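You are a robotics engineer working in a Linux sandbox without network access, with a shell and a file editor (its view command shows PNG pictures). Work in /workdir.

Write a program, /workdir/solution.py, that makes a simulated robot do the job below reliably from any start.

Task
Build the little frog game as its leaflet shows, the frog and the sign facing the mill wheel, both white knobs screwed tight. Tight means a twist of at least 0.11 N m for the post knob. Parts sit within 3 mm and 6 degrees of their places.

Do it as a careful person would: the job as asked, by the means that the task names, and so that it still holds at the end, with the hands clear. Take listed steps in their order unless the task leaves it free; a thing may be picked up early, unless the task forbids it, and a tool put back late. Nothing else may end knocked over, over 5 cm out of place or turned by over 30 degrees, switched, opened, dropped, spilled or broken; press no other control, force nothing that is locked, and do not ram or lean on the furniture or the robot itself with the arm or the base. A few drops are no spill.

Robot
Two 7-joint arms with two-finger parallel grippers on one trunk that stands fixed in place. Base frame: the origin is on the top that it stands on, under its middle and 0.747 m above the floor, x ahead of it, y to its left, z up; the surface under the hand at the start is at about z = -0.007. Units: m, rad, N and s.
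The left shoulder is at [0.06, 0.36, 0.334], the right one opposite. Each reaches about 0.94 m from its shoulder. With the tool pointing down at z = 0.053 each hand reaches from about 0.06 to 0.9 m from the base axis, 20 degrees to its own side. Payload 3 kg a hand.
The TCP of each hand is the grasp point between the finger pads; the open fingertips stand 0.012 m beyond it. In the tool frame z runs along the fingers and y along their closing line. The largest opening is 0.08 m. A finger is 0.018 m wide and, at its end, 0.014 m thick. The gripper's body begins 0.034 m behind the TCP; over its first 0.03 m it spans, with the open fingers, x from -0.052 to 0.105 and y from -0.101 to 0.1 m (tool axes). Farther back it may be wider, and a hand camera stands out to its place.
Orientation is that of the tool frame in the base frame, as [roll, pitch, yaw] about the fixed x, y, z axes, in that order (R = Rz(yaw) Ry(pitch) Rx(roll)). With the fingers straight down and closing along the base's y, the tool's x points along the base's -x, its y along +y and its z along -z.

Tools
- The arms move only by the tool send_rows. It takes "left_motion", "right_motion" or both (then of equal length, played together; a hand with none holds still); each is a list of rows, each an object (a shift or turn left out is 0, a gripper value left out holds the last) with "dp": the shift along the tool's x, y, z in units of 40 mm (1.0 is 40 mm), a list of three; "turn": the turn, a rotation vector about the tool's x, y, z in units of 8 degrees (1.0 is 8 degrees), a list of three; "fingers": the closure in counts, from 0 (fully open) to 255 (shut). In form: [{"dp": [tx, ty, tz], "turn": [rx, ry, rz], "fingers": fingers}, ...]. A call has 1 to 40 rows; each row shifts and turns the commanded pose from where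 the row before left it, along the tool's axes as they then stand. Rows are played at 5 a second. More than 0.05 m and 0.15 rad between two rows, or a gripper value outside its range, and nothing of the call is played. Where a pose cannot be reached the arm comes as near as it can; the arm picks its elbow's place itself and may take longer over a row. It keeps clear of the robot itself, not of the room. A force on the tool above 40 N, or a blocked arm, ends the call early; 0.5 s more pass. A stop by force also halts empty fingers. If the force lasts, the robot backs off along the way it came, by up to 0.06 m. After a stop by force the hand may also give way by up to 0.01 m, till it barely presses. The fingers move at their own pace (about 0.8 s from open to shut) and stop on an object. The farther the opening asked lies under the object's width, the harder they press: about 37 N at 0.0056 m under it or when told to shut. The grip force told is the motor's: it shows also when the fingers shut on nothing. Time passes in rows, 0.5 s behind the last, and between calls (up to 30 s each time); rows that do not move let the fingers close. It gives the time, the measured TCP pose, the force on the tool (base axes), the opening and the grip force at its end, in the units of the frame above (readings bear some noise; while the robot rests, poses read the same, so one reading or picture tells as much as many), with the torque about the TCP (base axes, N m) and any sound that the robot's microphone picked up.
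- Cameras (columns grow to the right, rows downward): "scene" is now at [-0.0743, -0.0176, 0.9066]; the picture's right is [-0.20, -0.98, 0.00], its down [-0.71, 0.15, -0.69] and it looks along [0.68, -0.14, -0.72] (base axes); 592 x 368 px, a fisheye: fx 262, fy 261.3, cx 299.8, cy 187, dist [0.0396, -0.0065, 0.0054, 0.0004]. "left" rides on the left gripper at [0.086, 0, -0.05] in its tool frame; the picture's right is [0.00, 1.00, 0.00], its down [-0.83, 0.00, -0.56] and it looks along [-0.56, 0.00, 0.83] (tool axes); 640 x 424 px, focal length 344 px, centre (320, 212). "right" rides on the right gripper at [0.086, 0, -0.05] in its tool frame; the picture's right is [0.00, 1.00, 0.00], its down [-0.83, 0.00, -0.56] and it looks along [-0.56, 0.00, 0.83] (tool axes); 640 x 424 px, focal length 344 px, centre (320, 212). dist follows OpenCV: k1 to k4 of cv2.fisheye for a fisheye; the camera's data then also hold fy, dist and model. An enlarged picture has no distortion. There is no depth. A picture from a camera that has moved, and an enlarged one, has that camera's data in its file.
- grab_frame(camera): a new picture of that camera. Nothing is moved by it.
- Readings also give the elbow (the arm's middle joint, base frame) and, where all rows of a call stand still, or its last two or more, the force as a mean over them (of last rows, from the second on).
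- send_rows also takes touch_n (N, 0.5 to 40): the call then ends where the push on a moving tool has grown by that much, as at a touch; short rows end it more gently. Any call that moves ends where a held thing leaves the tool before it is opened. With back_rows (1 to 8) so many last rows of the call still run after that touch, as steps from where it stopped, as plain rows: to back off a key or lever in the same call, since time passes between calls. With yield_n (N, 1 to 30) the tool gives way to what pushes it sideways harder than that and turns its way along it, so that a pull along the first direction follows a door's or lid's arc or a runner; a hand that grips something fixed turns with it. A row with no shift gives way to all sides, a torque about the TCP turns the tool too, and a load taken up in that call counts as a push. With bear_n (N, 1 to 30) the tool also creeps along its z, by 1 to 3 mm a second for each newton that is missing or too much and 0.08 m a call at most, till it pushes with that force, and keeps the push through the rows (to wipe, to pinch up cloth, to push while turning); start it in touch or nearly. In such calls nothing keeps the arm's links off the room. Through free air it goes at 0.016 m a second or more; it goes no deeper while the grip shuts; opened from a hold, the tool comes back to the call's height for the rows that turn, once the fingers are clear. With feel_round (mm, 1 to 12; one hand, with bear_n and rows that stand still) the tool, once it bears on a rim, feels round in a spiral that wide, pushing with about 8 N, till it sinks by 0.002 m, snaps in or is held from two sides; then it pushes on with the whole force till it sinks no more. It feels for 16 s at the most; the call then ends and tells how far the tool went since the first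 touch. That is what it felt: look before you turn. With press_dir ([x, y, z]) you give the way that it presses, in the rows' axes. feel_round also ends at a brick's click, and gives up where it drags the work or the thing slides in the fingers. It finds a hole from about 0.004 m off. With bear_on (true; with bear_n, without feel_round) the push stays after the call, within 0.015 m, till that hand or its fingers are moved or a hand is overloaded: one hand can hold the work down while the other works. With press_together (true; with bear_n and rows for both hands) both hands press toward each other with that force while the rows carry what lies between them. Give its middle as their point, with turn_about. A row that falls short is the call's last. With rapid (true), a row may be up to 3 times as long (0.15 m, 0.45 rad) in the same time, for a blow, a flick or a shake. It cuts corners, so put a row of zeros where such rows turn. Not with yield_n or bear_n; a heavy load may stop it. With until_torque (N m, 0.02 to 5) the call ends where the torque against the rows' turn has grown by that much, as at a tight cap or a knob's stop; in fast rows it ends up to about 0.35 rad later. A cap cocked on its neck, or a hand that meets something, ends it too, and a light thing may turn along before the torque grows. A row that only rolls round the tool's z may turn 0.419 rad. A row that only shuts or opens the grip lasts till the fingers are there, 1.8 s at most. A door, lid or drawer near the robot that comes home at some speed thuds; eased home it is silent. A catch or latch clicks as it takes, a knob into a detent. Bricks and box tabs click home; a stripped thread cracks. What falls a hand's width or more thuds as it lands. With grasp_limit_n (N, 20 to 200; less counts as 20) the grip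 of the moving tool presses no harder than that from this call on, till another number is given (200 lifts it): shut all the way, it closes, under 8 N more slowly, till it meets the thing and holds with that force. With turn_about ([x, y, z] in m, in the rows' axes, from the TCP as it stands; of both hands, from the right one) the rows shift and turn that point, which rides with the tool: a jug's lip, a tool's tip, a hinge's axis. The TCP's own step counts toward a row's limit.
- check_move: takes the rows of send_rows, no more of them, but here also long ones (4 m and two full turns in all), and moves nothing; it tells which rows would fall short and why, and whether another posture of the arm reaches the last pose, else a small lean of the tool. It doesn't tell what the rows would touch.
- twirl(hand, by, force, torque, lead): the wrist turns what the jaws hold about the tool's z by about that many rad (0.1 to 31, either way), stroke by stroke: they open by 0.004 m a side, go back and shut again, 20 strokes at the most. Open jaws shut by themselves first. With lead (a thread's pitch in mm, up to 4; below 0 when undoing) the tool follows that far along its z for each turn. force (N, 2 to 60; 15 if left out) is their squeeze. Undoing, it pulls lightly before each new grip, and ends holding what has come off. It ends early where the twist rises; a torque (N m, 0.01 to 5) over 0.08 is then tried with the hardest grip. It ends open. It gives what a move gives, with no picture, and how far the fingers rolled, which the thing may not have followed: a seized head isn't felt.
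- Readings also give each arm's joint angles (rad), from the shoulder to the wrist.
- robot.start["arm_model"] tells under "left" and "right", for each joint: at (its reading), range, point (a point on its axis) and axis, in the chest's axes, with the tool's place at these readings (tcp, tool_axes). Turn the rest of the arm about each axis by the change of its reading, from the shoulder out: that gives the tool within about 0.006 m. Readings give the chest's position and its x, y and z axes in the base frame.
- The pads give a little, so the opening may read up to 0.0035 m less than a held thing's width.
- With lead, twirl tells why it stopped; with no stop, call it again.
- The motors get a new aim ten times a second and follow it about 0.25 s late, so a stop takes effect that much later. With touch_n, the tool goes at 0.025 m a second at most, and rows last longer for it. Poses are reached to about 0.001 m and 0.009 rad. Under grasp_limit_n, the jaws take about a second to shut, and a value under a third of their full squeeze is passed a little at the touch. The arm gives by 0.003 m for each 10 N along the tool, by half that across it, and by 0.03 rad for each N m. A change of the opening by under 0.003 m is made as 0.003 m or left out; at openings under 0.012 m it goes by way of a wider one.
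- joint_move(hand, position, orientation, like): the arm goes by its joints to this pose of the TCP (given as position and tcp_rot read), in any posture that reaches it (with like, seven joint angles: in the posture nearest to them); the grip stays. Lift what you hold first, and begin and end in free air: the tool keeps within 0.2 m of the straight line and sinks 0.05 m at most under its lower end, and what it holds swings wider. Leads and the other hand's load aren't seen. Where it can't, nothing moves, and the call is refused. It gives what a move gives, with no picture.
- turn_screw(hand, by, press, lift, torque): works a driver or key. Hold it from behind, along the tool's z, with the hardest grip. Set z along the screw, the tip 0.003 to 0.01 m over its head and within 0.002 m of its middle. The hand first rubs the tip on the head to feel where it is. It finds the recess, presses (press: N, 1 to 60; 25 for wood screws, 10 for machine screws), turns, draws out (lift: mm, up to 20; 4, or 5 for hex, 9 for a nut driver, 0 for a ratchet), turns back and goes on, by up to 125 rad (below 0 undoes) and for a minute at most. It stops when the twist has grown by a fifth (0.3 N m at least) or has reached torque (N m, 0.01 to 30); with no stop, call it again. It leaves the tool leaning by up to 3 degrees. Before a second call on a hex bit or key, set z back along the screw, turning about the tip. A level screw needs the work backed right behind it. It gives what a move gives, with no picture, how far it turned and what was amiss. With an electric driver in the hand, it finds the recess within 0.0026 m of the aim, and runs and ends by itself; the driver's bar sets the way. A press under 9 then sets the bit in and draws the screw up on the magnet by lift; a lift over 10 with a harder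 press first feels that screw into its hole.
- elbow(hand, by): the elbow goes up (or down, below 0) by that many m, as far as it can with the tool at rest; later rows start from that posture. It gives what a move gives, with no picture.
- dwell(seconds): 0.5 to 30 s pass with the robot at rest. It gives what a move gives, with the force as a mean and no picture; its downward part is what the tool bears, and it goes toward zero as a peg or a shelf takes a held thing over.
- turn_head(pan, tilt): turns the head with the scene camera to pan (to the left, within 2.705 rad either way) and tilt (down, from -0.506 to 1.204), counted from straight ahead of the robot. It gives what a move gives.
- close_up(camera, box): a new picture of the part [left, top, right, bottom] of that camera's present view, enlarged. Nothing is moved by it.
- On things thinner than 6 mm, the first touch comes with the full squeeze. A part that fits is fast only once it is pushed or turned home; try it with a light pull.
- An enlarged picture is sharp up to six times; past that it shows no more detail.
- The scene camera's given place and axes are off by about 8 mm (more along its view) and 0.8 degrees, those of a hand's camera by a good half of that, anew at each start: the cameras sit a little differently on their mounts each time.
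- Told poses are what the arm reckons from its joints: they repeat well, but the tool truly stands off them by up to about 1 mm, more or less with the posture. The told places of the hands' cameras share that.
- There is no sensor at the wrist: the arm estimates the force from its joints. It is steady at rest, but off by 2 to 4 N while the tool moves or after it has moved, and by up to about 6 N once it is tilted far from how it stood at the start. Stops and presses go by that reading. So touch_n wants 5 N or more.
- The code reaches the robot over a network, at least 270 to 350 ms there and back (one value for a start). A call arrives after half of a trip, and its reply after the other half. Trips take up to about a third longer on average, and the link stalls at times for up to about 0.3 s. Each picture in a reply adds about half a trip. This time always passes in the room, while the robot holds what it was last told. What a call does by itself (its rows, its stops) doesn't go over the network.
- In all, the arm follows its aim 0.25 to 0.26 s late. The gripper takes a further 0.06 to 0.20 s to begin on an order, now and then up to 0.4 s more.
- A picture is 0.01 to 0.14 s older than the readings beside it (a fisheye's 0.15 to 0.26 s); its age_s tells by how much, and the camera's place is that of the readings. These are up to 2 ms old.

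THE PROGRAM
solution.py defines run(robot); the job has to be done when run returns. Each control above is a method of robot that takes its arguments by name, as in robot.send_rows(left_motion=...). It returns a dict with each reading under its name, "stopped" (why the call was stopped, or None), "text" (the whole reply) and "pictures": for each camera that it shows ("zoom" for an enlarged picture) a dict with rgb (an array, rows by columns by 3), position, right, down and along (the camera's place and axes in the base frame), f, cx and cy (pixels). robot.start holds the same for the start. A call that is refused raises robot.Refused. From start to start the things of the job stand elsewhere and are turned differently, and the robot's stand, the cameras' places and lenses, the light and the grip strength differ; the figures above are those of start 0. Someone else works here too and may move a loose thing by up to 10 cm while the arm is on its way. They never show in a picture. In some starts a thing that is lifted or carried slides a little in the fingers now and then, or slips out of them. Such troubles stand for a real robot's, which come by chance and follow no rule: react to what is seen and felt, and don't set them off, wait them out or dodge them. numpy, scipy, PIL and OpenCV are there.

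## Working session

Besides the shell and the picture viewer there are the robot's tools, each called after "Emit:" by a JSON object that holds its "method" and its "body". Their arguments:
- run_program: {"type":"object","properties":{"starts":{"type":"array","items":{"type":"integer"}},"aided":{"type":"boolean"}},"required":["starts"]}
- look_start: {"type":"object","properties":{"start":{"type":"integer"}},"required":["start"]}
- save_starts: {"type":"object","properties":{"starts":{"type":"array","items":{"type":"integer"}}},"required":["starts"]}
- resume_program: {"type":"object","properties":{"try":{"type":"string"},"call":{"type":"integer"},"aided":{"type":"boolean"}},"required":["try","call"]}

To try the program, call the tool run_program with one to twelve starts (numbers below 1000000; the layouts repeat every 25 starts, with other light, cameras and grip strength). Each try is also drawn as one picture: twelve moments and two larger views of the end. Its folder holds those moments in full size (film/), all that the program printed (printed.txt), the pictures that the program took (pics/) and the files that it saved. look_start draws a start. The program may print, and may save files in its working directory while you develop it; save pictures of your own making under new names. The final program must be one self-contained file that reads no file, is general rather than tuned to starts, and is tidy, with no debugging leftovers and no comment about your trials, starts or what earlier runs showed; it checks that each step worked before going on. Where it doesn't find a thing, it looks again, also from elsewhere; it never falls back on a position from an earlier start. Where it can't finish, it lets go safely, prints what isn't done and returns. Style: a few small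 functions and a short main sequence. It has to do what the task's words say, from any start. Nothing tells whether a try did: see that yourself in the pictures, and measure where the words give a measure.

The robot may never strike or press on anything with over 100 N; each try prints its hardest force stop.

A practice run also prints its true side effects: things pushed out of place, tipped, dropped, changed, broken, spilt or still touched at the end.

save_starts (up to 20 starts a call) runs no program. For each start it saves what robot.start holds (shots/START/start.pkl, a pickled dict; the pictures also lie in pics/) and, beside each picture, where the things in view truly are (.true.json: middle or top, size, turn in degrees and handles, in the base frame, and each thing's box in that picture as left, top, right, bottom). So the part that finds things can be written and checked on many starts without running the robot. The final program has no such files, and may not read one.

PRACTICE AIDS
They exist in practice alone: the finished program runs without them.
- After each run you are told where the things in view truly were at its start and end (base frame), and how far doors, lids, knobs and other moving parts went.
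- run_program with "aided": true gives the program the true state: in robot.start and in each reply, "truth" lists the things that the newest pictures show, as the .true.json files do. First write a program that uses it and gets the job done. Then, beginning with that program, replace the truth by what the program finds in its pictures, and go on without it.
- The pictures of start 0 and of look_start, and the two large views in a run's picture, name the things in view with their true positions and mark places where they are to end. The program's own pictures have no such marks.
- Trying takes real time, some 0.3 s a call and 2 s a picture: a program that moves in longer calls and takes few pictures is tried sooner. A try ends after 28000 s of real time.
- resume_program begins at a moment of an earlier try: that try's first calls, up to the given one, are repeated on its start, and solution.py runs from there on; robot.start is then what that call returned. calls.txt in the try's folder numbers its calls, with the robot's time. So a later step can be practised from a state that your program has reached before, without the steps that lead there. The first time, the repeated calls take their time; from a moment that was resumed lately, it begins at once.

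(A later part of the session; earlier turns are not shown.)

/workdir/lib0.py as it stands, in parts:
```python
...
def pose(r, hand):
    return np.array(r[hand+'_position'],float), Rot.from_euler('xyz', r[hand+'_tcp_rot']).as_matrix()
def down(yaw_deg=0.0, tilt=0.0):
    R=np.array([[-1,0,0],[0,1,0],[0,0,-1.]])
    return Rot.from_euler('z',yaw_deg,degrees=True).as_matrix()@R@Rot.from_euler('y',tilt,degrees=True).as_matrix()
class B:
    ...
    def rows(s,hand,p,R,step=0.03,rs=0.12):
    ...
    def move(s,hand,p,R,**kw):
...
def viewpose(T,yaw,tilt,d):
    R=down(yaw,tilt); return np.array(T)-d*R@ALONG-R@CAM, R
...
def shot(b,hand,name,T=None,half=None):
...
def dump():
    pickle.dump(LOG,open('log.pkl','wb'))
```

View /workdir/v/a.png

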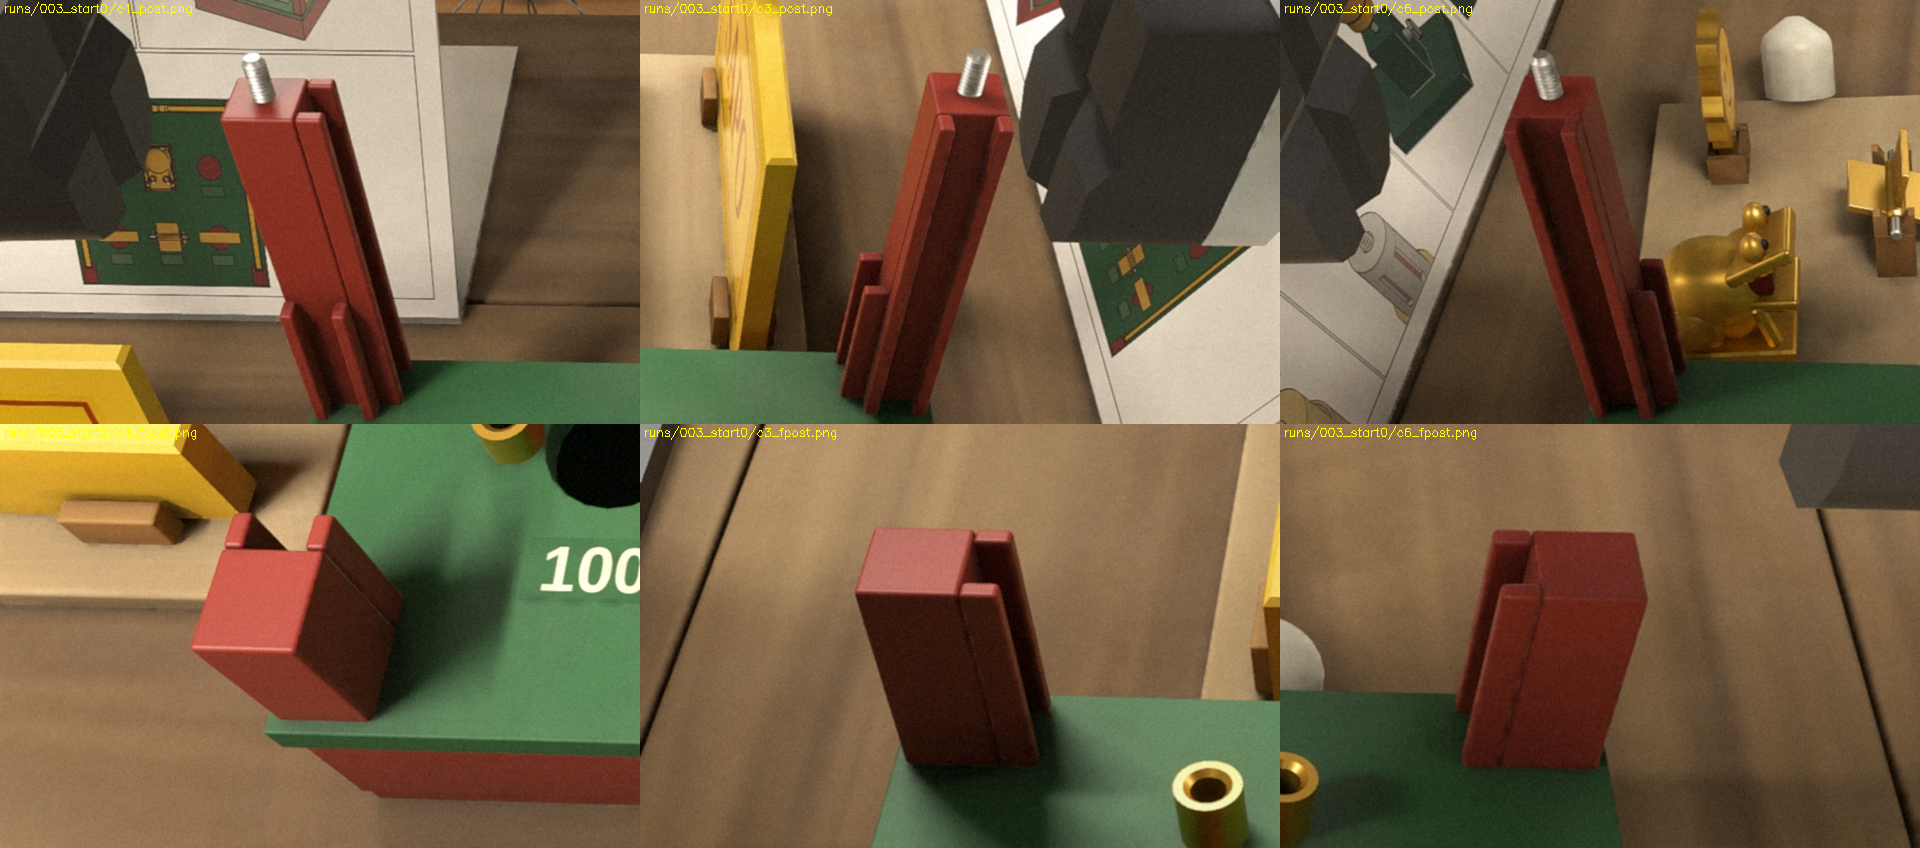

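```bash
cd /workdir; cat lib0.py > solution.py; cat >> solution.py <<'EOF'
def run(robot):
    t0=time.time()
    b=B(robot)
    b.move('left',[0.40,0.50,0.35],down(0,0))
    P=dict(frog=[0.461,-0.109,0.028],br0=[0.332,-0.147,0.022],br1=[0.341,-0.279,0.009],wheel=[0.401,-0.167,0.024],sun=[0.474,-0.219,0.035],k0=[0.314,-0.073,0.018],k1=[0.449,-0.284,0.013])
    C=np.array([0.406,-0.18,0.02])
    b.move('right',[0.45,-0.2,0.36],down(0,0))
    for i,(yaw,tilt,d) in enumerate([(0,34,0.28),(0,-15,0.26),(45,-20,0.28),(90,-35,0.30),(90,0,0.33),(150,10,0.36),(60,20,0.33),(-70,0,0.33)]):
        b.move('right',*viewpose(C,yaw,tilt,d))
        b.r=robot.dwell(seconds=0.5)
        r=shot(b,'right',f'b{i}')
        if i in (0,1,3,5,7):
            for k,T in P.items():
                try: shot(b,'right',f'b{i}_{k}',T,0.042)
                except Exception as e: print(k,e)
    b.move('right',[0.42,-0.2,0.36],down(0,0))
    C=np.array([0.396,0.363,0.03])
    for i,(yaw,tilt,d) in enumerate([(0,34,0.33),(0,-5,0.3),(-90,-20,0.36),(-140,15,0.38)]):
        b.move('left',*viewpose(C,yaw,tilt,d))
        b.r=robot.dwell(seconds=0.5)
        r=shot(b,'left',f'r{i}')
        for k,T,h in (('top',[0.456,0.361,0.105],0.025),('all',[0.41,0.361,0.04],0.1),('end',[0.40,0.45,0.02],0.05)):
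            shot(b,'left',f'r{i}_{k}',T,h)
    b.move('left',[0.40,0.3,0.35],down(0,0))
    C=np.array([0.376,0.093,0.055])
    for i,(yaw,tilt,d) in enumerate([(0,34,0.33),(0,0,0.33),(-90,0,0.33),(-140,15,0.36)]):
        b.move('left',*viewpose(C,yaw,tilt,d))
        b.r=robot.dwell(seconds=0.5)
        r=shot(b,'left',f'lc{i}',C,0.1)
    b.move('left',[0.42,0.25,0.35],down(-90,0))
    G=[0.42,-0.2,0.41]
    b.move('left',*viewpose(G,-90,-56,0.45))
    for i,y in enumerate((0,90)):
        b.move('right',[0.42,-0.2,0.36],down(y,0))
        b.r=robot.dwell(seconds=0.5)
        shot(b,'left',f'g{i}',G,0.1)
        shot(b,'left',f'g{i}z',[0.42,-0.2,0.37],0.04)
    b.r=robot.send_rows(right_motion=[{'fingers':255}]); print(b.r['text'])
    shot(b,'left',f'g2z',[0.42,-0.2,0.37],0.04)
    shot(b,'right',f'g2own')
    b.move('right',[0.42,-0.15,0.41],down(90,-90))
    shot(b,'left',f'g3',G,0.12)
    dump(); print(time.time()-t0)
EOF
```

```text
(no output)
```

Emit:
{"method": "run_program", "body": {"starts": [0], "aided": true}}

```text
start 0: the program ran to its end; ended at 142 s after 114 calls; force stops 0; side effects: none; picture: runs/004_start0/film.png
truly, at the start (base frame, m): frog game case middle [0.376, 0.093, 0.078], turned -92.0 degrees; sign panel middle [0.456, 0.361, 0.057], turned -92.0 degrees; side panel middle [0.336, 0.365, 0.022], turned -92.0 degrees; side panel middle [0.396, 0.363, 0.022], turned -92.0 degrees; brass frog middle [0.461, -0.109, 0.028], turned -87.0 degrees; brass bridge middle [0.332, -0.147, 0.022], turned -114.0 degrees; brass bridge middle [0.341, -0.279, 0.009], turned 108.0 degrees; mill wheel middle [0.401, -0.167, 0.024], turned -87.0 degrees; brass sun middle [0.474, -0.219, 0.035], turned -87.0 degrees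; post knob middle [0.314, -0.073, 0.018], turned 88.0 degrees; post knob middle [0.449, -0.284, 0.013], turned 179.0 degrees; pump piston leaflet middle [0.679, -0.188, 0.125], turned -92.0 degrees; frog game leaflet middle [0.685, 0.401, 0.125], turned -92.0 degrees; figure board middle [0.406, -0.167, 0.012], turned -87.0 degrees; panel rack middle [0.396, 0.363, 0.004], turned -92.0 degrees
truly, at the end (base frame, m): frog game case middle [0.376, 0.093, 0.078], turned -92.0 degrees; sign panel middle [0.456, 0.361, 0.057], turned -92.0 degrees; side panel middle [0.336, 0.365, 0.022], turned -92.0 degrees; side panel middle [0.396, 0.363, 0.022], turned -92.0 degrees; brass frog middle [0.461, -0.109, 0.028], turned -87.0 degrees; brass bridge middle [0.332, -0.147, 0.022], turned -114.0 degrees; brass bridge middle [0.341, -0.279, 0.009], turned 108.0 degrees; mill wheel middle [0.401, -0.167, 0.024], turned -87.0 degrees; brass sun middle [0.474, -0.219, 0.035], turned -87.0 degrees; post knob middle [0.314, -0.073, 0.018], turned 88.0 degrees; post knob middle [0.449, -0.284, 0.013], turned 179.0 degrees; figure board middle [0.406, -0.167, 0.012], turned -87.0 degrees; pump piston leaflet middle [0.679, -0.188, 0.125], turned -92.0 degrees
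9] [ 0.09  0.11 -0.1 ] None 37.1 []
move right [ 0.4682 -0.2159  0.2841] err [ 0.1  0.8 -0.6] [ 0.   -0.09 -0.2 ] None 41.7 []
move right [ 0.3973 -0.1951  0.2635] err [-0.5 -0.2  0.5] [-0.1   0.23  0.19] None 51.7 []
move right [ 0.3719 -0.0863  0.2428] err [-0.4  0.1  0.2] [0.03 0.   0.11] None 59.0 []
move right [ 0.42 -0.2   0.36] err [ 0.5 -0.4  0.3] [-0.26 -0.    0.21] None 68.4 []
move left [0.4379 0.363  0.2705] err [ 0.6 -0.3 -0.2] [-0.14  0.09  0.08] None 70.5 []
move left [0.2962 0.363  0.22  ] err [11.6  0.1  4.4] [-0.05  3.51 -0.2 ] None 77.8 []
move left [0.396  0.5572 0.2228] err [ 1.2  0.2 -0.1] [-0.24 -0.4   0.36] None 85.4 []
move left [0.4382 0.3984 0.3182] err [ 0.4 -0.5 -0.4] [0.19 0.01 0.06] None 92.0 []
move left [0.4  0.3  0.35] err [0.5 0.1 0.1] [ 0.09 -0.23  0.03] None 100.8 []
move left [0.4179 0.093  0.2955] err [-0.5 -0.6 -0.5] [-0.25 -0.08 -0.02] None 103.2 []
move left [0.2763 0.093  0.2778] err [-0.   0.2  1. ] [-0.03 -0.17 -0.32] None 107.2 []
move left [0.376  0.1927 0.2778] err [ 0.5 -0.6 -1.2] [ 0.03 -0.4   0.1 ] None 112.9 []
move left [0.4132 0.1242 0.3243] err [-0.6 -0.4 -0.5] [0.13 0.18 0.28] None 117.4 []
move left [0.42 0.25 0.35] err [1.  0.4 0.2] [-0.03  0.   -0.07] None 122.0 []
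move left [0.42   0.1605 0.4514] err [-1.  -0.4  0.3] [0.44 0.14 0.12] None 124.6 []
move right [ 0.42 -0.2   0.36] err [-0.8  0.1 -0.2] [ 0.21  0.11 -0.09] None 125.7 []
move right [ 0.42 -0.2   0.36] err [-0.1 -0.1 -0.7] [ 0.09 -0.17 -0.27] None 132.1 []
time_s: 136.4
left_position: [0.4192, 0.1602, 0.4518]
left_tcp_rot: [-3.137, 0.975, 1.567]
left_ft_force: [1.6, -1.3, 0.8]
left_mean force: [1.55, -1.3, 0.8]
left_ft_torque: [0.27, 0.33, -0.3]
left_grip_width: 0.0801
left_gripper_force: 0.1
left_joint angles: [1.55, -1.421, -1.052, 2.595, -0.497, 0.866, -0.674]
left_elbow: [0.1251, 0.6681, 0.4208]
right_position: [0.4199, -0.2001, 0.3592]
right_tcp_rot: [-3.139, 0.004, -1.569]
right_ft_force: [-0.3, -1.1, -0.2]
right_mean force: [-0.32, -1.1, -0.12]
right_ft_torque: [-0.04, 0.13, 0.04]
right_grip_width: 0.0
right_gripper_force: 27.1
right_joint angles: [-0.365, -0.653, 0.679, 2.478, 0.419, 1.225, -1.515]
right_elbow: [-0.053, -0.2609, 0.624]
right joints allow a turn about the tool's z of: [2.967, -2.443]
chest position: [-0.0, -0.0, 0.334]
chest axes: [[1.0, 0.0, 0.0], [0.0, 1.0, 0.0], [0.0, 0.0, 1.0]]
head pan, tilt: [-0.202, 0.808]
move right [ 0.42 -0.15  0.41] err [0.2 0.1 0.6] [-0.01  0.15 -0.48] None 141.4 []
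134.23599243164062
```

```bash
cd /workdir; cat > mont.py <<'EOF'
import sys, cv2, numpy as np, os
# mont.py out cols rot files...   env: S scale, CROP central crop width
out,cols,rot=sys.argv[1],int(sys.argv[2]),int(sys.argv[3])
S=float(os.environ.get('S',1)); CR=int(os.environ.get('CROP',0))
ims=[cv2.imread(f) for f in sys.argv[4:]]
if CR: ims=[i[:,max(0,(i.shape[1]-CR)//2):(i.shape[1]+CR)//2] for i in ims]
if rot: ims=[np.ascontiguousarray(i[::-1,::-1]) for i in ims]
if S!=1: ims=[cv2.resize(i,None,fx=S,fy=S,interpolation=cv2.INTER_AREA) for i in ims]
h=max(i.shape[0] for i in ims); w=max(i.shape[1] for i in ims)
o=[]
for i,f in zip(ims,sys.argv[4:]):
    c=np.zeros((h,w,3),np.uint8); c[:i.shape[0],:i.shape[1]]=i
    cv2.putText(c,'/'.join(f.split('/')[-2:])[-30:],(3,12),0,0.4,(0,255,255),1); o.append(c)
while len(o)%cols: o.append(np.zeros((h,w,3),np.uint8))
cv2.imwrite(out,np.vstack([np.hstack(o[i:i+cols]) for i in range(0,len(o),cols)]))
EOF
P=runs/004_start0; F=""; for k in frog wheel sun br0 br1 k1; do for i in 0 1 3 5 7; do F="$F $P/b${i}_$k.png"; done; done; S=0.75 CROP=460 python3 mont.py v/a.png 5 1 $F; S=0.8 python3 mont.py v/b.png 3 1 $P/g0.png $P/g1.png $P/g3.png $P/g0z.png $P/g1z.png $P/g2z.png
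```

```text
(no output)
```

View /workdir/v/a.png

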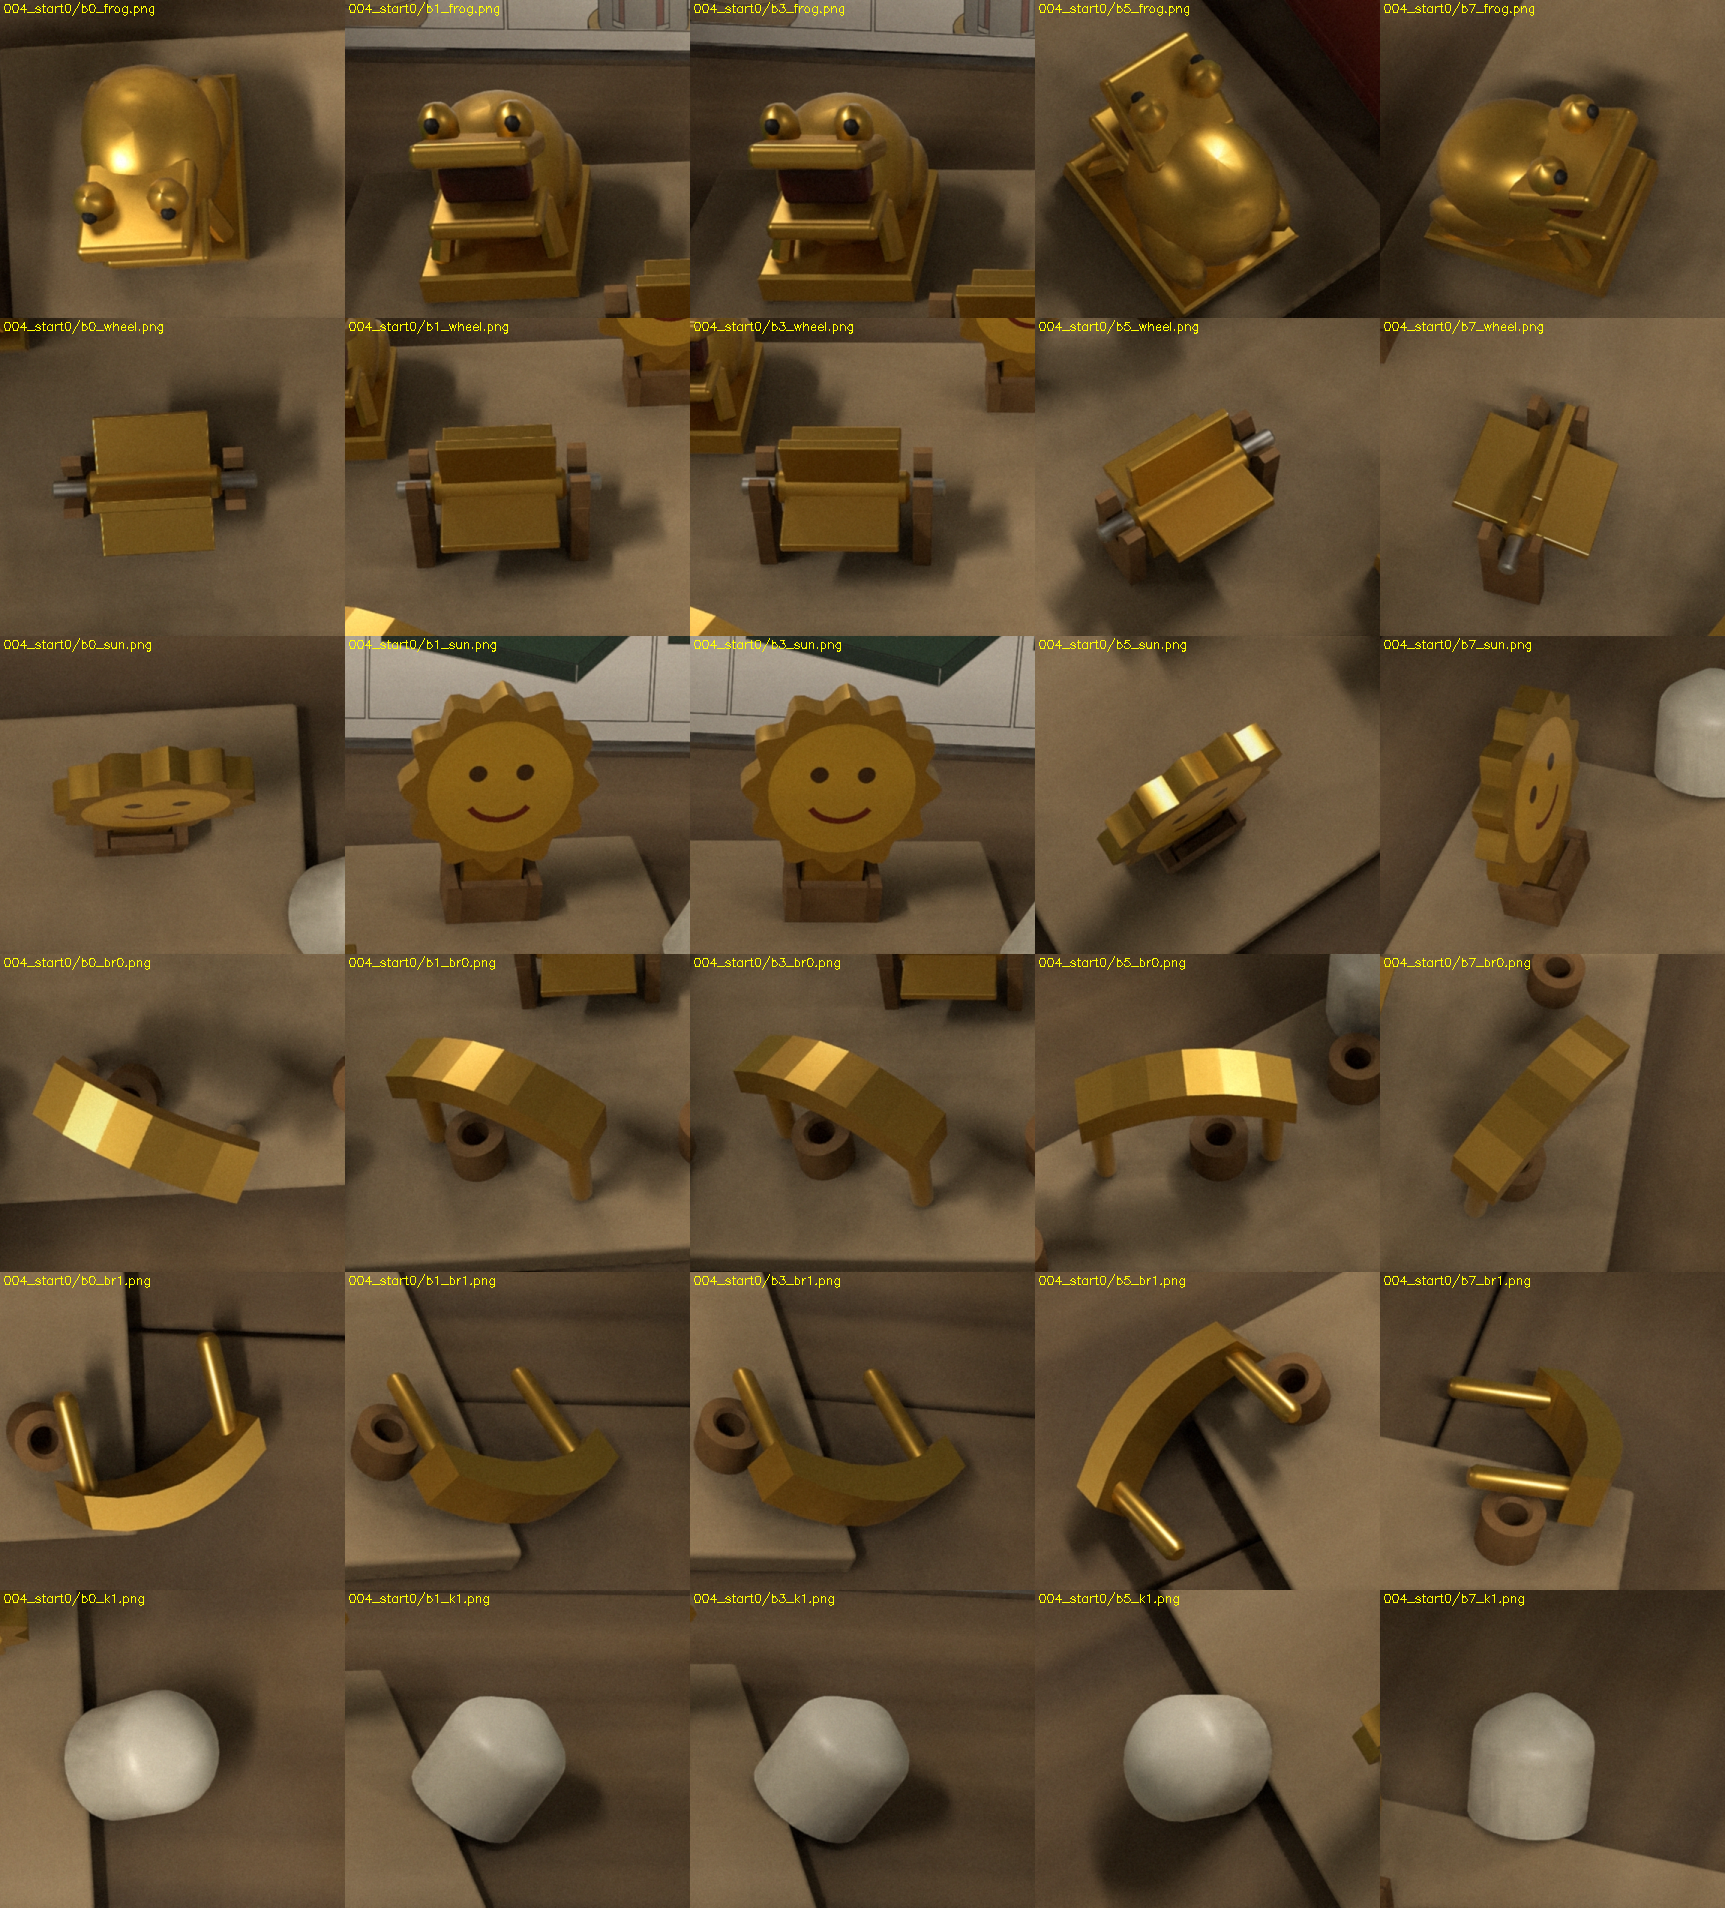

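View /workdir/v/b.png

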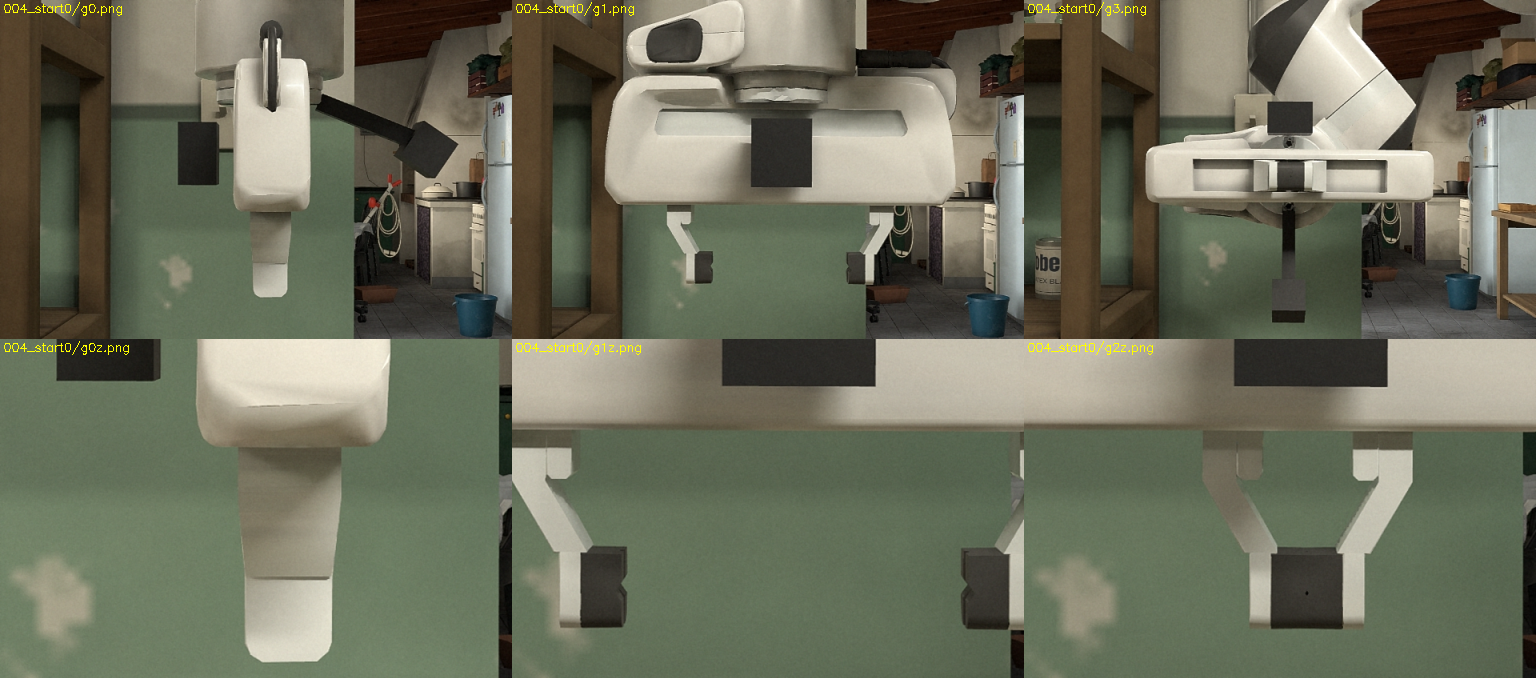

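```bash
cd /workdir; head -8 runs/004_start0/printed.txt; cat lib0.py > solution.py; cat >> solution.py <<'EOF'
def short(r):
    return {k:v for k,v in r.items() if not k.startswith(('left_','right_','chest','head','text','truth','pictures'))}
def run(robot):
    b=B(robot)
    b.move('left',[0.40,0.50,0.35],down(0,0))
    b.move('right',[0.4,-0.2,0.25],down(0,0))
    for tgt,R in (([0.3,-0.3,0.02],down(0,0)),([0.21,-0.28,0.02],down(0,0)),([0.21,-0.28,0.25],down(0,0)),([0.21,-0.28,0.02],down(20,-25)),([0.21,-0.28,0.02],down(20,25)),([0.4,-0.4,0.15],down(90,-35)),([0.4,0.36,0.05],down(0,0)),([0.4,0.45,0.35],down(0,0)),([0.4,-0.2,0.25],down(-179,0))):
        t=time.time()
        r=robot.check_move(right_motion=b.rows('right',np.array(tgt),R,0.2,1.0))
        print(tgt,round(time.time()-t,2),{k:v for k,v in r.items() if k not in ('truth','pictures','text')})
    print(r['text'])
    p=np.array([0.38,0.05,0.25]);R=down(30,0)
    for i in range(4): b.move('right',p,R)
    for d in ([0.0003,0,0],[0.0003,0,0],[0.0003,0,0],[0.0003,0,0],[0,0,0],[-0.0005,0,0],[-0.0005,0,0],[0,0.001,0],[0,-0.001,0],[0,0,0.002],[0,0,0.01],[0,0,0],[0,0,-0.01]):
        p0,R0=pose(b.r,'right')
        b.r=robot.send_rows(right_motion=[{'dp':[x/0.04 for x in d]}])
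        p1,R1=pose(b.r,'right')
        b.r=robot.dwell(seconds=0.5)
        p2,R2=pose(b.r,'right')
        print(d,np.round(R0.T@(p1-p0)*1000,2),np.round(np.degrees(Rot.from_matrix(R0.T@R1).as_rotvec()),2),np.round(R0.T@(p2-p0)*1000,2),b.r['right_ft_force'])
    for a in (0.2,0.2,0.2,-0.2,-0.2,-0.5):
        p0,R0=pose(b.r,'right')
        b.r=robot.send_rows(right_motion=[{'turn':[0,0,a/8]}])
        p1,R1=pose(b.r,'right')
        print(a,np.round(R0.T@(p1-p0)*1000,2),np.round(np.degrees(Rot.from_matrix(R0.T@R1).as_rotvec()),2))
    for f in (60,128,200,230,0):
        b.r=robot.send_rows(right_motion=[{'fingers':f}]); print(f,b.r['right_grip_width'],b.r['time_s'])
EOF
```

```text
move left [0.4  0.5  0.35] err [ 0.2  0.2 -0.2] [ 0.09 -0.11  0.03] None 3.4 []
move right [ 0.45 -0.2   0.36] err [-0.6 -0.4  0.1] [ 0.09 -0.11 -0.03] None 5.7 []
move right [ 0.4482 -0.18    0.2105] err [ 0.1  0.5 -0.2] [ 0.02  0.21 -0.17] None 7.8 []
move right [ 0.3051 -0.18    0.1637] err [-0.7  0.4  0.1] [ 0.12 -0.01  0.31] None 16.8 []
move right [ 0.3146 -0.2714  0.1661] err [-8.4 85.1 -1.4] [12.58  4.67 39.66] None 24.2 []
move right [ 0.406  -0.3614  0.1347] err [-97.9 174.4  29. ] [36.26 15.73 78.03] None 27.4 []
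move right [ 0.406  -0.2797  0.2428] err [ 0.3 -1.   0.9] [ 0.09  0.11 -0.1 ] None 37.1 []
move right [ 0.4682 -0.2159  0.2841] err [ 0.1  0.8 -0.6] [ 0.   -0.09 -0.2 ] None 41.7 []
```

Emit:
{"method": "run_program", "body": {"starts": [0], "aided": true}}

```text
start 0: the program ran to its end; ended at 62 s after 52 calls; force stops 0; side effects: none; picture: runs/005_start0/film.png
truly, at the start (base frame, m): frog game case middle [0.376, 0.093, 0.078], turned -92.0 degrees; sign panel middle [0.456, 0.361, 0.057], turned -92.0 degrees; side panel middle [0.336, 0.365, 0.022], turned -92.0 degrees; side panel middle [0.396, 0.363, 0.022], turned -92.0 degrees; brass frog middle [0.461, -0.109, 0.028], turned -87.0 degrees; brass bridge middle [0.332, -0.147, 0.022], turned -114.0 degrees; brass bridge middle [0.341, -0.279, 0.009], turned 108.0 degrees; mill wheel middle [0.401, -0.167, 0.024], turned -87.0 degrees; brass sun middle [0.474, -0.219, 0.035], turned -87.0 degrees; post knob middle [0.314, -0.073, 0.018], turned 88.0 degrees; post knob middle [0.449, -0.284, 0.013], turned 179.0 degrees; pump piston leaflet middle [0.679, -0.188, 0.125], turned -92.0 degrees; frog game leaflet middle [0.685, 0.401, 0.125], turned -92.0 degrees; figure board middle [0.406, -0.167, 0.012], turned -87.0 degrees; panel rack middle [0.396, 0.363, 0.004], turned -92.0 degrees
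truly, at the end (base frame, m): frog game case middle [0.376, 0.093, 0.078], turned -92.0 degrees; sign panel middle [0.456, 0.361, 0.057], turned -92.0 degrees; side panel middle [0.336, 0.365, 0.022], turned -92.0 degrees; side panel middle [0.396, 0.363, 0.022], turned -92.0 degrees; brass frog middle [0.461, -0.109, 0.028], turned -87.0 degrees; brass bridge middle [0.332, -0.147, 0.022], turned -114.0 degrees; brass bridge middle [0.341, -0.279, 0.009], turned 108.0 degrees; mill wheel middle [0.401, -0.167, 0.024], turned -87.0 degrees; brass sun middle [0.474, -0.219, 0.035], turned -87.0 degrees; post knob middle [0.314, -0.073, 0.018], turned 88.0 degrees; post knob middle [0.449, -0.284, 0.013], turned 179.0 degrees; figure board middle [0.406, -0.167, 0.012], turned -87.0 degrees; panel rack middle [0.396, 0.363, 0.004], turned -92.0 degrees; frog game leaflet middle [0.685, 0.401, 0.125], turned -92.0 degrees; pump piston leaflet middle [0.679, -0.188, 0.125], turned -92.0 degrees
ld fall short': "row 2 (row 2: the arm would meet the robot's body; short by 0.01 m and 0.017 rad; no clear posture reaches the last pose from here; it does with the tool turned by [-0.227, 0.122, 0.07] rad about the base axes)"}
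[0.4, -0.4, 0.15] 0.27 {'stopped': None, 'every row is in reach': ''}
[0.4, 0.36, 0.05] 0.33 {'stopped': None, 'every row is in reach': ''}
[0.4, 0.45, 0.35] 0.55 {'stopped': None, 'right hand would fall short': 'row 4 (row 4: the arm would meet the other arm; short by 0.126 m and 0.0 rad; no clear posture reaches the last pose from here)'}
[0.4, -0.2, 0.25] 0.49 {'stopped': None, 'right hand would fall short': "row 4 (row 4: the arm would meet the robot's body; short by 0.0 m and 0.716 rad; another posture of the arm reaches the last pose)"}
right hand would fall short: row 4 (row 4: the arm would meet the robot's body; short by 0.0 m and 0.716 rad; another posture of the arm reaches the last pose)
move right [0.38 0.05 0.25] err [-0.1  0.6  0.5] [ 0.03 -0.11  0.  ] None 12.6 []
move right [0.38 0.05 0.25] err [ 1.1 -0.5 -0.9] [-0.21 -0.17  0.11] None 13.7 []
move right [0.38 0.05 0.25] err [-0.5  0.   1.2] [0.21 0.11 0.11] None 14.9 []
move right [0.38 0.05 0.25] err [-0.6  0.  -0.4] [0.21 0.11 0.11] None 16.0 []
[0.0003, 0, 0] [ 0.  -0.  -0.1] [0. 0. 0.] [ 0.  -0.  -0.1] [-0.7, -1.1, 0.5]
[0.0003, 0, 0] [0. 0. 0.] [0. 0. 0.] [0. 0. 0.] [-0.7, -1.0, 0.4]
[0.0003, 0, 0] [0. 0. 0.] [0. 0. 0.] [0. 0. 0.] [-0.6, -1.0, 0.4]
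[0.0003, 0, 0] [ 1.18 -0.24  0.3 ] [0. 0. 0.] [ 1.09 -0.29  0.4 ] [-0.7, -1.1, 0.8]
[0, 0, 0] [0. 0. 0.] [0. 0. 0.] [0. 0. 0.] [-0.6, -1.1, 0.8]
[-0.0005, 0, 0] [-1.    0.34 -0.3 ] [0. 0. 0.] [-0.97  0.48 -0.3 ] [-1.0, -0.3, 1.6]
[-0.0005, 0, 0] [0. 0. 0.] [0. 0. 0.] [0. 0. 0.] [-1.0, -0.2, 1.7]
[0, 0.001, 0] [-0.71  0.63  0.4 ] [0. 0. 0.] [-0.66  0.55  0.3 ] [-1.4, -0.2, 1.6]
[0, -0.001, 0] [ 0.76 -0.72 -0.4 ] [0. 0. 0.] [ 0.76 -0.72 -0.3 ] [-1.2, -0.8, 1.3]
[0, 0, 0.002] [-0.02  0.23  2.4 ] [0. 0. 0.] [-0.02  0.23  2.2 ] [-0.8, -0.5, 0.9]
[0, 0, 0.01] [-0.4 -0.3  9.8] [-0.29  0.4  -0.52] [-0.45 -0.21  9.6 ] [-0.2, -1.6, 0.6]
[0, 0, 0] [0. 0. 0.] [0. 0. 0.] [0. 0. 0.] [-0.1, -1.6, 0.6]
[0, 0, -0.01] [ 0.29  0.03 -9.7 ] [0. 0. 0.] [ 0.34 -0.06 -9.5 ] [0.3, -2.1, 0.1]
0.2 [0. 0. 0.] [-0.   -0.    0.52]
0.2 [0. 0. 0.] [0. 0. 0.]
0.2 [0. 0. 0.] [0. 0. 0.]
-0.2 [0. 0. 0.] [0. 0. 0.]
-0.2 [0. 0. 0.] [0. 0. 0.]
-0.5 [0. 0. 0.] [ 0.    0.   -0.52]
60 0.061 56.6
128 0.04 58.0
200 0.0171 59.3
230 0.0081 60.6
0 0.0801 62.3
```

```bash
cd /workdir; head -c 3500 runs/005_start0/printed.txt
```

```text
move left [0.4  0.5  0.35] err [ 0.   0.7 -0.4] [0.09 0.   0.03] None 3.5 []
move right [ 0.4  -0.2   0.25] err [ 0.  -0.5  0.5] [ 0.09 -0.   -0.03] None 6.2 []
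[0.3, -0.3, 0.02] 0.76 {'stopped': None, 'every row is in reach': ''}
[0.21, -0.28, 0.02] 0.36 {'stopped': None, 'right hand would fall short': 'row 2 (row 2: joint 4 at its end (1 is at the shoulder); short by 0.132 m and 0.0 rad; no clear posture reaches the last pose from here; it does with the tool turned by [-0.524, 0.0, 0.0] rad about the base axes)'}
[0.21, -0.28, 0.25] 0.4 {'stopped': None, 'right hand would fall short': "row 2 (row 2: the arm would meet the robot's body; short by 0.053 m and 0.0 rad; no clear posture reaches the last pose from here; it does with the tool turned by [-0.367, 0.367, 0.0] rad about the base axes)"}
[0.21, -0.28, 0.02] 0.41 {'stopped': None, 'right hand would fall short': 'row 1, 2 (row 1: joint 4 at its end (1 is at the shoulder); short by 0.03 m and 0.052 rad; no clear posture reaches the last pose from here)'}
[0.21, -0.28, 0.02] 0.48 {'stopped': None, 'right hand would fall short': "row 2 (row 2: the arm would meet the robot's body; short by 0.01 m and 0.017 rad; no clear posture reaches the last pose from here; it does with the tool turned by [-0.227, 0.122, 0.07] rad about the base axes)"}
[0.4, -0.4, 0.15] 0.27 {'stopped': None, 'every row is in reach': ''}
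[0.4, 0.36, 0.05] 0.33 {'stopped': None, 'every row is in reach': ''}
[0.4, 0.45, 0.35] 0.55 {'stopped': None, 'right hand would fall short': 'row 4 (row 4: the arm would meet the other arm; short by 0.126 m and 0.0 rad; no clear posture reaches the last pose from here)'}
[0.4, -0.2, 0.25] 0.49 {'stopped': None, 'right hand would fall short': "row 4 (row 4: the arm would meet the robot's body; short by 0.0 m and 0.716 rad; another posture of the arm reaches the last pose)"}
right hand would fall short: row 4 (row 4: the arm would meet the robot's body; short by 0.0 m and 0.716 rad; another posture of the arm reaches the last pose)
move right [0.38 0.05 0.25] err [-0.1  0.6  0.5] [ 0.03 -0.11  0.  ] None 12.6 []
move right [0.38 0.05 0.25] err [ 1.1 -0.5 -0.9] [-0.21 -0.17  0.11] None 13.7 []
move right [0.38 0.05 0.25] err [-0.5  0.   1.2] [0.21 0.11 0.11] None 14.9 []
move right [0.38 0.05 0.25] err [-0.6  0.  -0.4] [0.21 0.11 0.11] None 16.0 []
[0.0003, 0, 0] [ 0.  -0.  -0.1] [0. 0. 0.] [ 0.  -0.  -0.1] [-0.7, -1.1, 0.5]
[0.0003, 0, 0] [0. 0. 0.] [0. 0. 0.] [0. 0. 0.] [-0.7, -1.0, 0.4]
[0.0003, 0, 0] [0. 0. 0.] [0. 0. 0.] [0. 0. 0.] [-0.6, -1.0, 0.4]
[0.0003, 0, 0] [ 1.18 -0.24  0.3 ] [0. 0. 0.] [ 1.09 -0.29  0.4 ] [-0.7, -1.1, 0.8]
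[0, 0, 0] [0. 0. 0.] [0. 0. 0.] [0. 0. 0.] [-0.6, -1.1, 0.8]
[-0.0005, 0, 0] [-1.    0.34 -0.3 ] [0. 0. 0.] [-0.97  0.48 -0.3 ] [-1.0, -0.3, 1.6]
[-0.0005, 0, 0] [0. 0. 0.] [0. 0. 0.] [0. 0. 0.] [-1.0, -0.2, 1.7]
[0, 0.001, 0] [-0.71  0.63  0.4 ] [0. 0. 0.] [-0.66  0.55  0.3 ] [-1.4, -0.2, 1.6]
[0, -0.001, 0] [ 0.76 -0.72 -0.4 ] [0. 0. 0.] [ 0.76 -0.72 -0.3 ] [-1.2, -0.8, 1.3]
[0, 0, 0.002] [-0.02  0.23  2.4 ] [0. 0. 0.] [-0.02  0.23  2.2 ] [-0.8, -0.5, 0.9]
[0, 0, 0.01] [-0.4 -0.3  9.8] [-0.29  0.4  -0.52] [-0.45 -0.21  9.6 ] [-0.2, -1.6, 0.6]
[0, 0, 0] [0. 0. 0.] [0. 0. 0.] [0. 0. 0.] [-0.1, -1.6, 0.6]
[0, 0, -0.01] [ 0.29  0.03 -9.7 ] [0. 0. 0.] [ 0.34 -0.06 -9.5 ] [0.3, -2.1, 0.1]
0.2 [0. 0. 0.] [-0.   -0.    0.52]
0.2 [0. 0. 0.] [0. 0. 0.]
0.2 [0. 0. 0.] [0. 0. 0.]
-0.2 [0. 0. 0.] [0. 0. 0.]
-0.2 [0. 0. 0.] [0. 0. 0.]
-0.5 [0. 0. 0.] [ 0.    0.  
```

```bash
cd /workdir; mkdir -p src
cat > src/a_geom.py <<'EOF'
"""Builds the little frog game: frog, mill wheel, bridges, side panels, sign, sun and knobs.

Every thing is modelled as a few convex pieces. Their outlines are matched to the pictures to
find the things, and their surfaces are used to pick grips and paths that touch nothing else.
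Poses are 4 x 4 matrices in metres; shapes are written down in millimetres.
"""
import itertools

import cv2
import numpy as np
from scipy.optimize import least_squares
from scipy.spatial import ConvexHull
from scipy.spatial.transform import Rotation

MM = 0.001


# ---------------------------------------------------------------- poses

def frame(position=(0, 0, 0), axes=np.eye(3)):
    pose = np.eye(4)
    pose[:3, :3], pose[:3, 3] = axes, position
    return pose


def shift(x=0.0, y=0.0, z=0.0):
    return frame((x, y, z))


def turn(axis, degrees):
    return frame(axes=Rotation.from_euler(axis, degrees, degrees=True).as_matrix())


def inv(pose):
    return frame(-pose[:3, :3].T @ pose[:3, 3], pose[:3, :3].T)


def apply(pose, points):
    return np.asarray(points) @ pose[:3, :3].T + pose[:3, 3]


def twist(six):
    """The pose made of a shift and a rotation vector."""
    return frame(six[:3], Rotation.from_rotvec(six[3:]).as_matrix())


def untwist(pose):
    return np.r_[pose[:3, 3], Rotation.from_matrix(pose[:3, :3]).as_rotvec()]


def unit(vectors):
    return vectors / (np.linalg.norm(vectors, axis=-1, keepdims=True) + 1e-12)


# ---------------------------------------------------------------- shapes

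def box(xs, ys, zs):
    """The corners of a box; a single number stands for a span that wide about zero."""
    spans = [(-s / 2, s / 2) if np.isscalar(s) else s for s in (xs, ys, zs)]
    return np.array(list(itertools.product(*spans)), float)


def lathe(profile, sides=20):
    """Points of a round body about z, from pairs of radius and height."""
    angles = np.arange(sides) * 2 * np.pi / sides
    return np.array([(r * np.cos(a), r * np.sin(a), z) for r, z in profile for a in angles])


def ball(radii, sides=12):
    rises = np.linspace(-1.45, 1.45, sides // 2 + 1)
    return lathe(list(zip(np.cos(rises), np.sin(rises))), sides) * radii


def mirrored(*pieces):
    return [piece * (side, 1, 1) for piece in pieces for side in (1, -1)]


def edge_samples(hull, spacing):
    """Rows of point, direction and the two faces' normals along the edges of a convex piece."""
    rows = []
    for face, neighbours in enumerate(hull.neighbors):
        for corner, other in enumerate(neighbours):
            normals = hull.equations[[face, other], :3]
            if other > face and normals[0] @ normals[1] < 0.9999:
                a, b = hull.points[np.delete(hull.simplices[face], corner)]
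                count = max(1, round(np.linalg.norm(b - a) / spacing))
                points = a + np.outer((np.arange(count) + 0.5) / count, b - a)
                rows.append(np.c_[points, np.tile(np.r_[unit(b - a), normals.ravel()], (count, 1))])
    return np.vstack(rows).reshape(-1, 4, 3)


def surface_samples(hull, spacing):
    points = []
    for a, b, c in hull.points[hull.simplices]:
        count = int(np.linalg.norm([b - a, c - a, c - b], axis=1).max() / spacing) + 1
        i, j = np.triu_indices(count + 1)
        points.append(a + np.outer(i / count, b - a) + np.outer(1 - j / count, c - a))
    points = np.vstack(points)
    cells = np.round(points / spacing * 2)
    return np.vstack([hull.points, points[np.unique(cells, axis=0, return_index=True)[1]]])


class Shape:
    """A rigid body made of convex pieces, listed by their colour."""

    def __init__(self, spacing=2, **coloured):
        pieces = [(COLOURS.index(name), ConvexHull(points * MM))
                  for name, group in coloured.items() for points in group]
        self.colours = np.array([colour for colour, _ in pieces])
        self.hulls = [hull for _, hull in pieces]
        edges = [edge_samples(hull, spacing * MM) for hull in self.hulls]
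        self.edges = np.vstack(edges)
        self.edge_colours = np.repeat(self.colours, [len(rows) for rows in edges])
        self.planes = np.vstack([hull.equations for hull in self.hulls]).astype(np.float32)
        self.first_planes = np.cumsum([0] + [len(hull.equations) for hull in self.hulls[:-1]])
        self.cloud = np.vstack([surface_samples(hull, 2.5 * spacing * MM) for hull in self.hulls])
        self.bounds = np.array([self.cloud.min(0), self.cloud.max(0)])
        self.middle = self.bounds.mean(0)
        self.radius = np.linalg.norm(self.cloud - self.middle, axis=1).max()

    def hits(self, pose, eye, rays):
        """How far each ray from the eye runs till it meets the body, and the colour there."""
        eye, rays = apply(inv(pose), eye), rays @ pose[:3, :3]
        distance, colour = np.full(len(rays), np.inf), np.full(len(rays), -1)
        near = np.linalg.norm(np.cross(self.middle - eye, rays), axis=1) < self.radius
        if near.any():
            slope = rays[near].astype(np.float32) @ self.planes[:, :3].T
            slope[slope == 0] = 1e-9
            cut = -(self.planes @ np.append(eye, 1)).astype(np.float32) / slope
            enter = np.maximum.reduceat(np.where(slope < 0, cut, 0), self.first_planes, axis=1)
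            leave = np.minimum.reduceat(np.where(slope > 0, cut, 9), self.first_planes, axis=1)
            enter[(enter >= leave) | (enter <= 0)] = np.inf
            distance[near], colour[near] = enter.min(1), self.colours[enter.argmin(1)]
        return distance, np.where(np.isfinite(distance), colour, -1)


COLOURS = ["yellow", "white", "green", "red", "pale", "plain"]
EOF
cat > hand.py <<'EOF'
# manual triangulation helper for first guesses
import pickle, numpy as np, cv2
L={l['name']:l for r in ('003','004') for l in pickle.load(open(f'runs/{r}_start0/log.pkl','rb'))}
def ray(n,u,v,flip=True):
    p=L[n]['pic']
    if flip: u,v=639-u,423-v
    d=p['along']+p['right']*(u-p['cx'])/p['f']+p['down']*(v-p['cy'])/p['f']
    return p['position'],d/np.linalg.norm(d)
def tri(*obs):
    A=np.zeros((3,3));b=np.zeros(3)
    for o in obs:
        c,d=ray(*o);M=np.eye(3)-np.outer(d,d);A+=M;b+=M@c
    return np.linalg.solve(A,b)
if __name__=='__main__':
    from scipy.spatial.transform import Rotation as R
    Rc=R.from_euler('z',-92,degrees=True).as_matrix()
    def c(p): return np.round(Rc.T@(p-[0.376,0.093,-0.007])*1000,1)
    for nm,o in dict(fTL=[('c0_frame',182,502-424),('c1_frame',829-640,524-424)],fTR=[('c0_frame',409,509-424),('c1_frame',1042-640,528-424)],fBL=[('c0_frame',172,786-424),('c1_frame',810-640,743-424)],
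       s1=[('c0_sockR',143,1495-1272),('c1_sockR',783-640,1488-1272)],s2=[('c0_sockR',389,1504-1272),('c1_sockR',1029-640,1494-1272)],
       forkL=[('c0_fork',167,1132-848),('c1_fork',809-640,1062-848)],forkR=[('c0_fork',404,1141-848),('c1_fork',1045-640,1067-848)],lab=[('c0_fork',284,1222-848),('c1_fork',924-640,1245-848)]).items(): print(nm,c(tri(*o)))
EOF
python3 hand.py; P=runs/004_start0; S=0.8 python3 mont.py v/a.png 3 1 $P/r0_top.png $P/r1_top.png $P/r2_top.png $P/r0_all.png $P/r2_end.png $P/r3_all.png
```

```text
fTL [-29.3  60.7  63.9]
fTR [17.9 61.  63.7]
fBL [-29.2   1.3  64.7]
s1 [ 41.2 -59.   71.4]
s2 [ 87.2 -59.   71.4]
forkL [-26.7 -67.   88.5]
forkR [ 15.2 -67.   88.8]
lab [ -5.9 -89.2  59.7]
```

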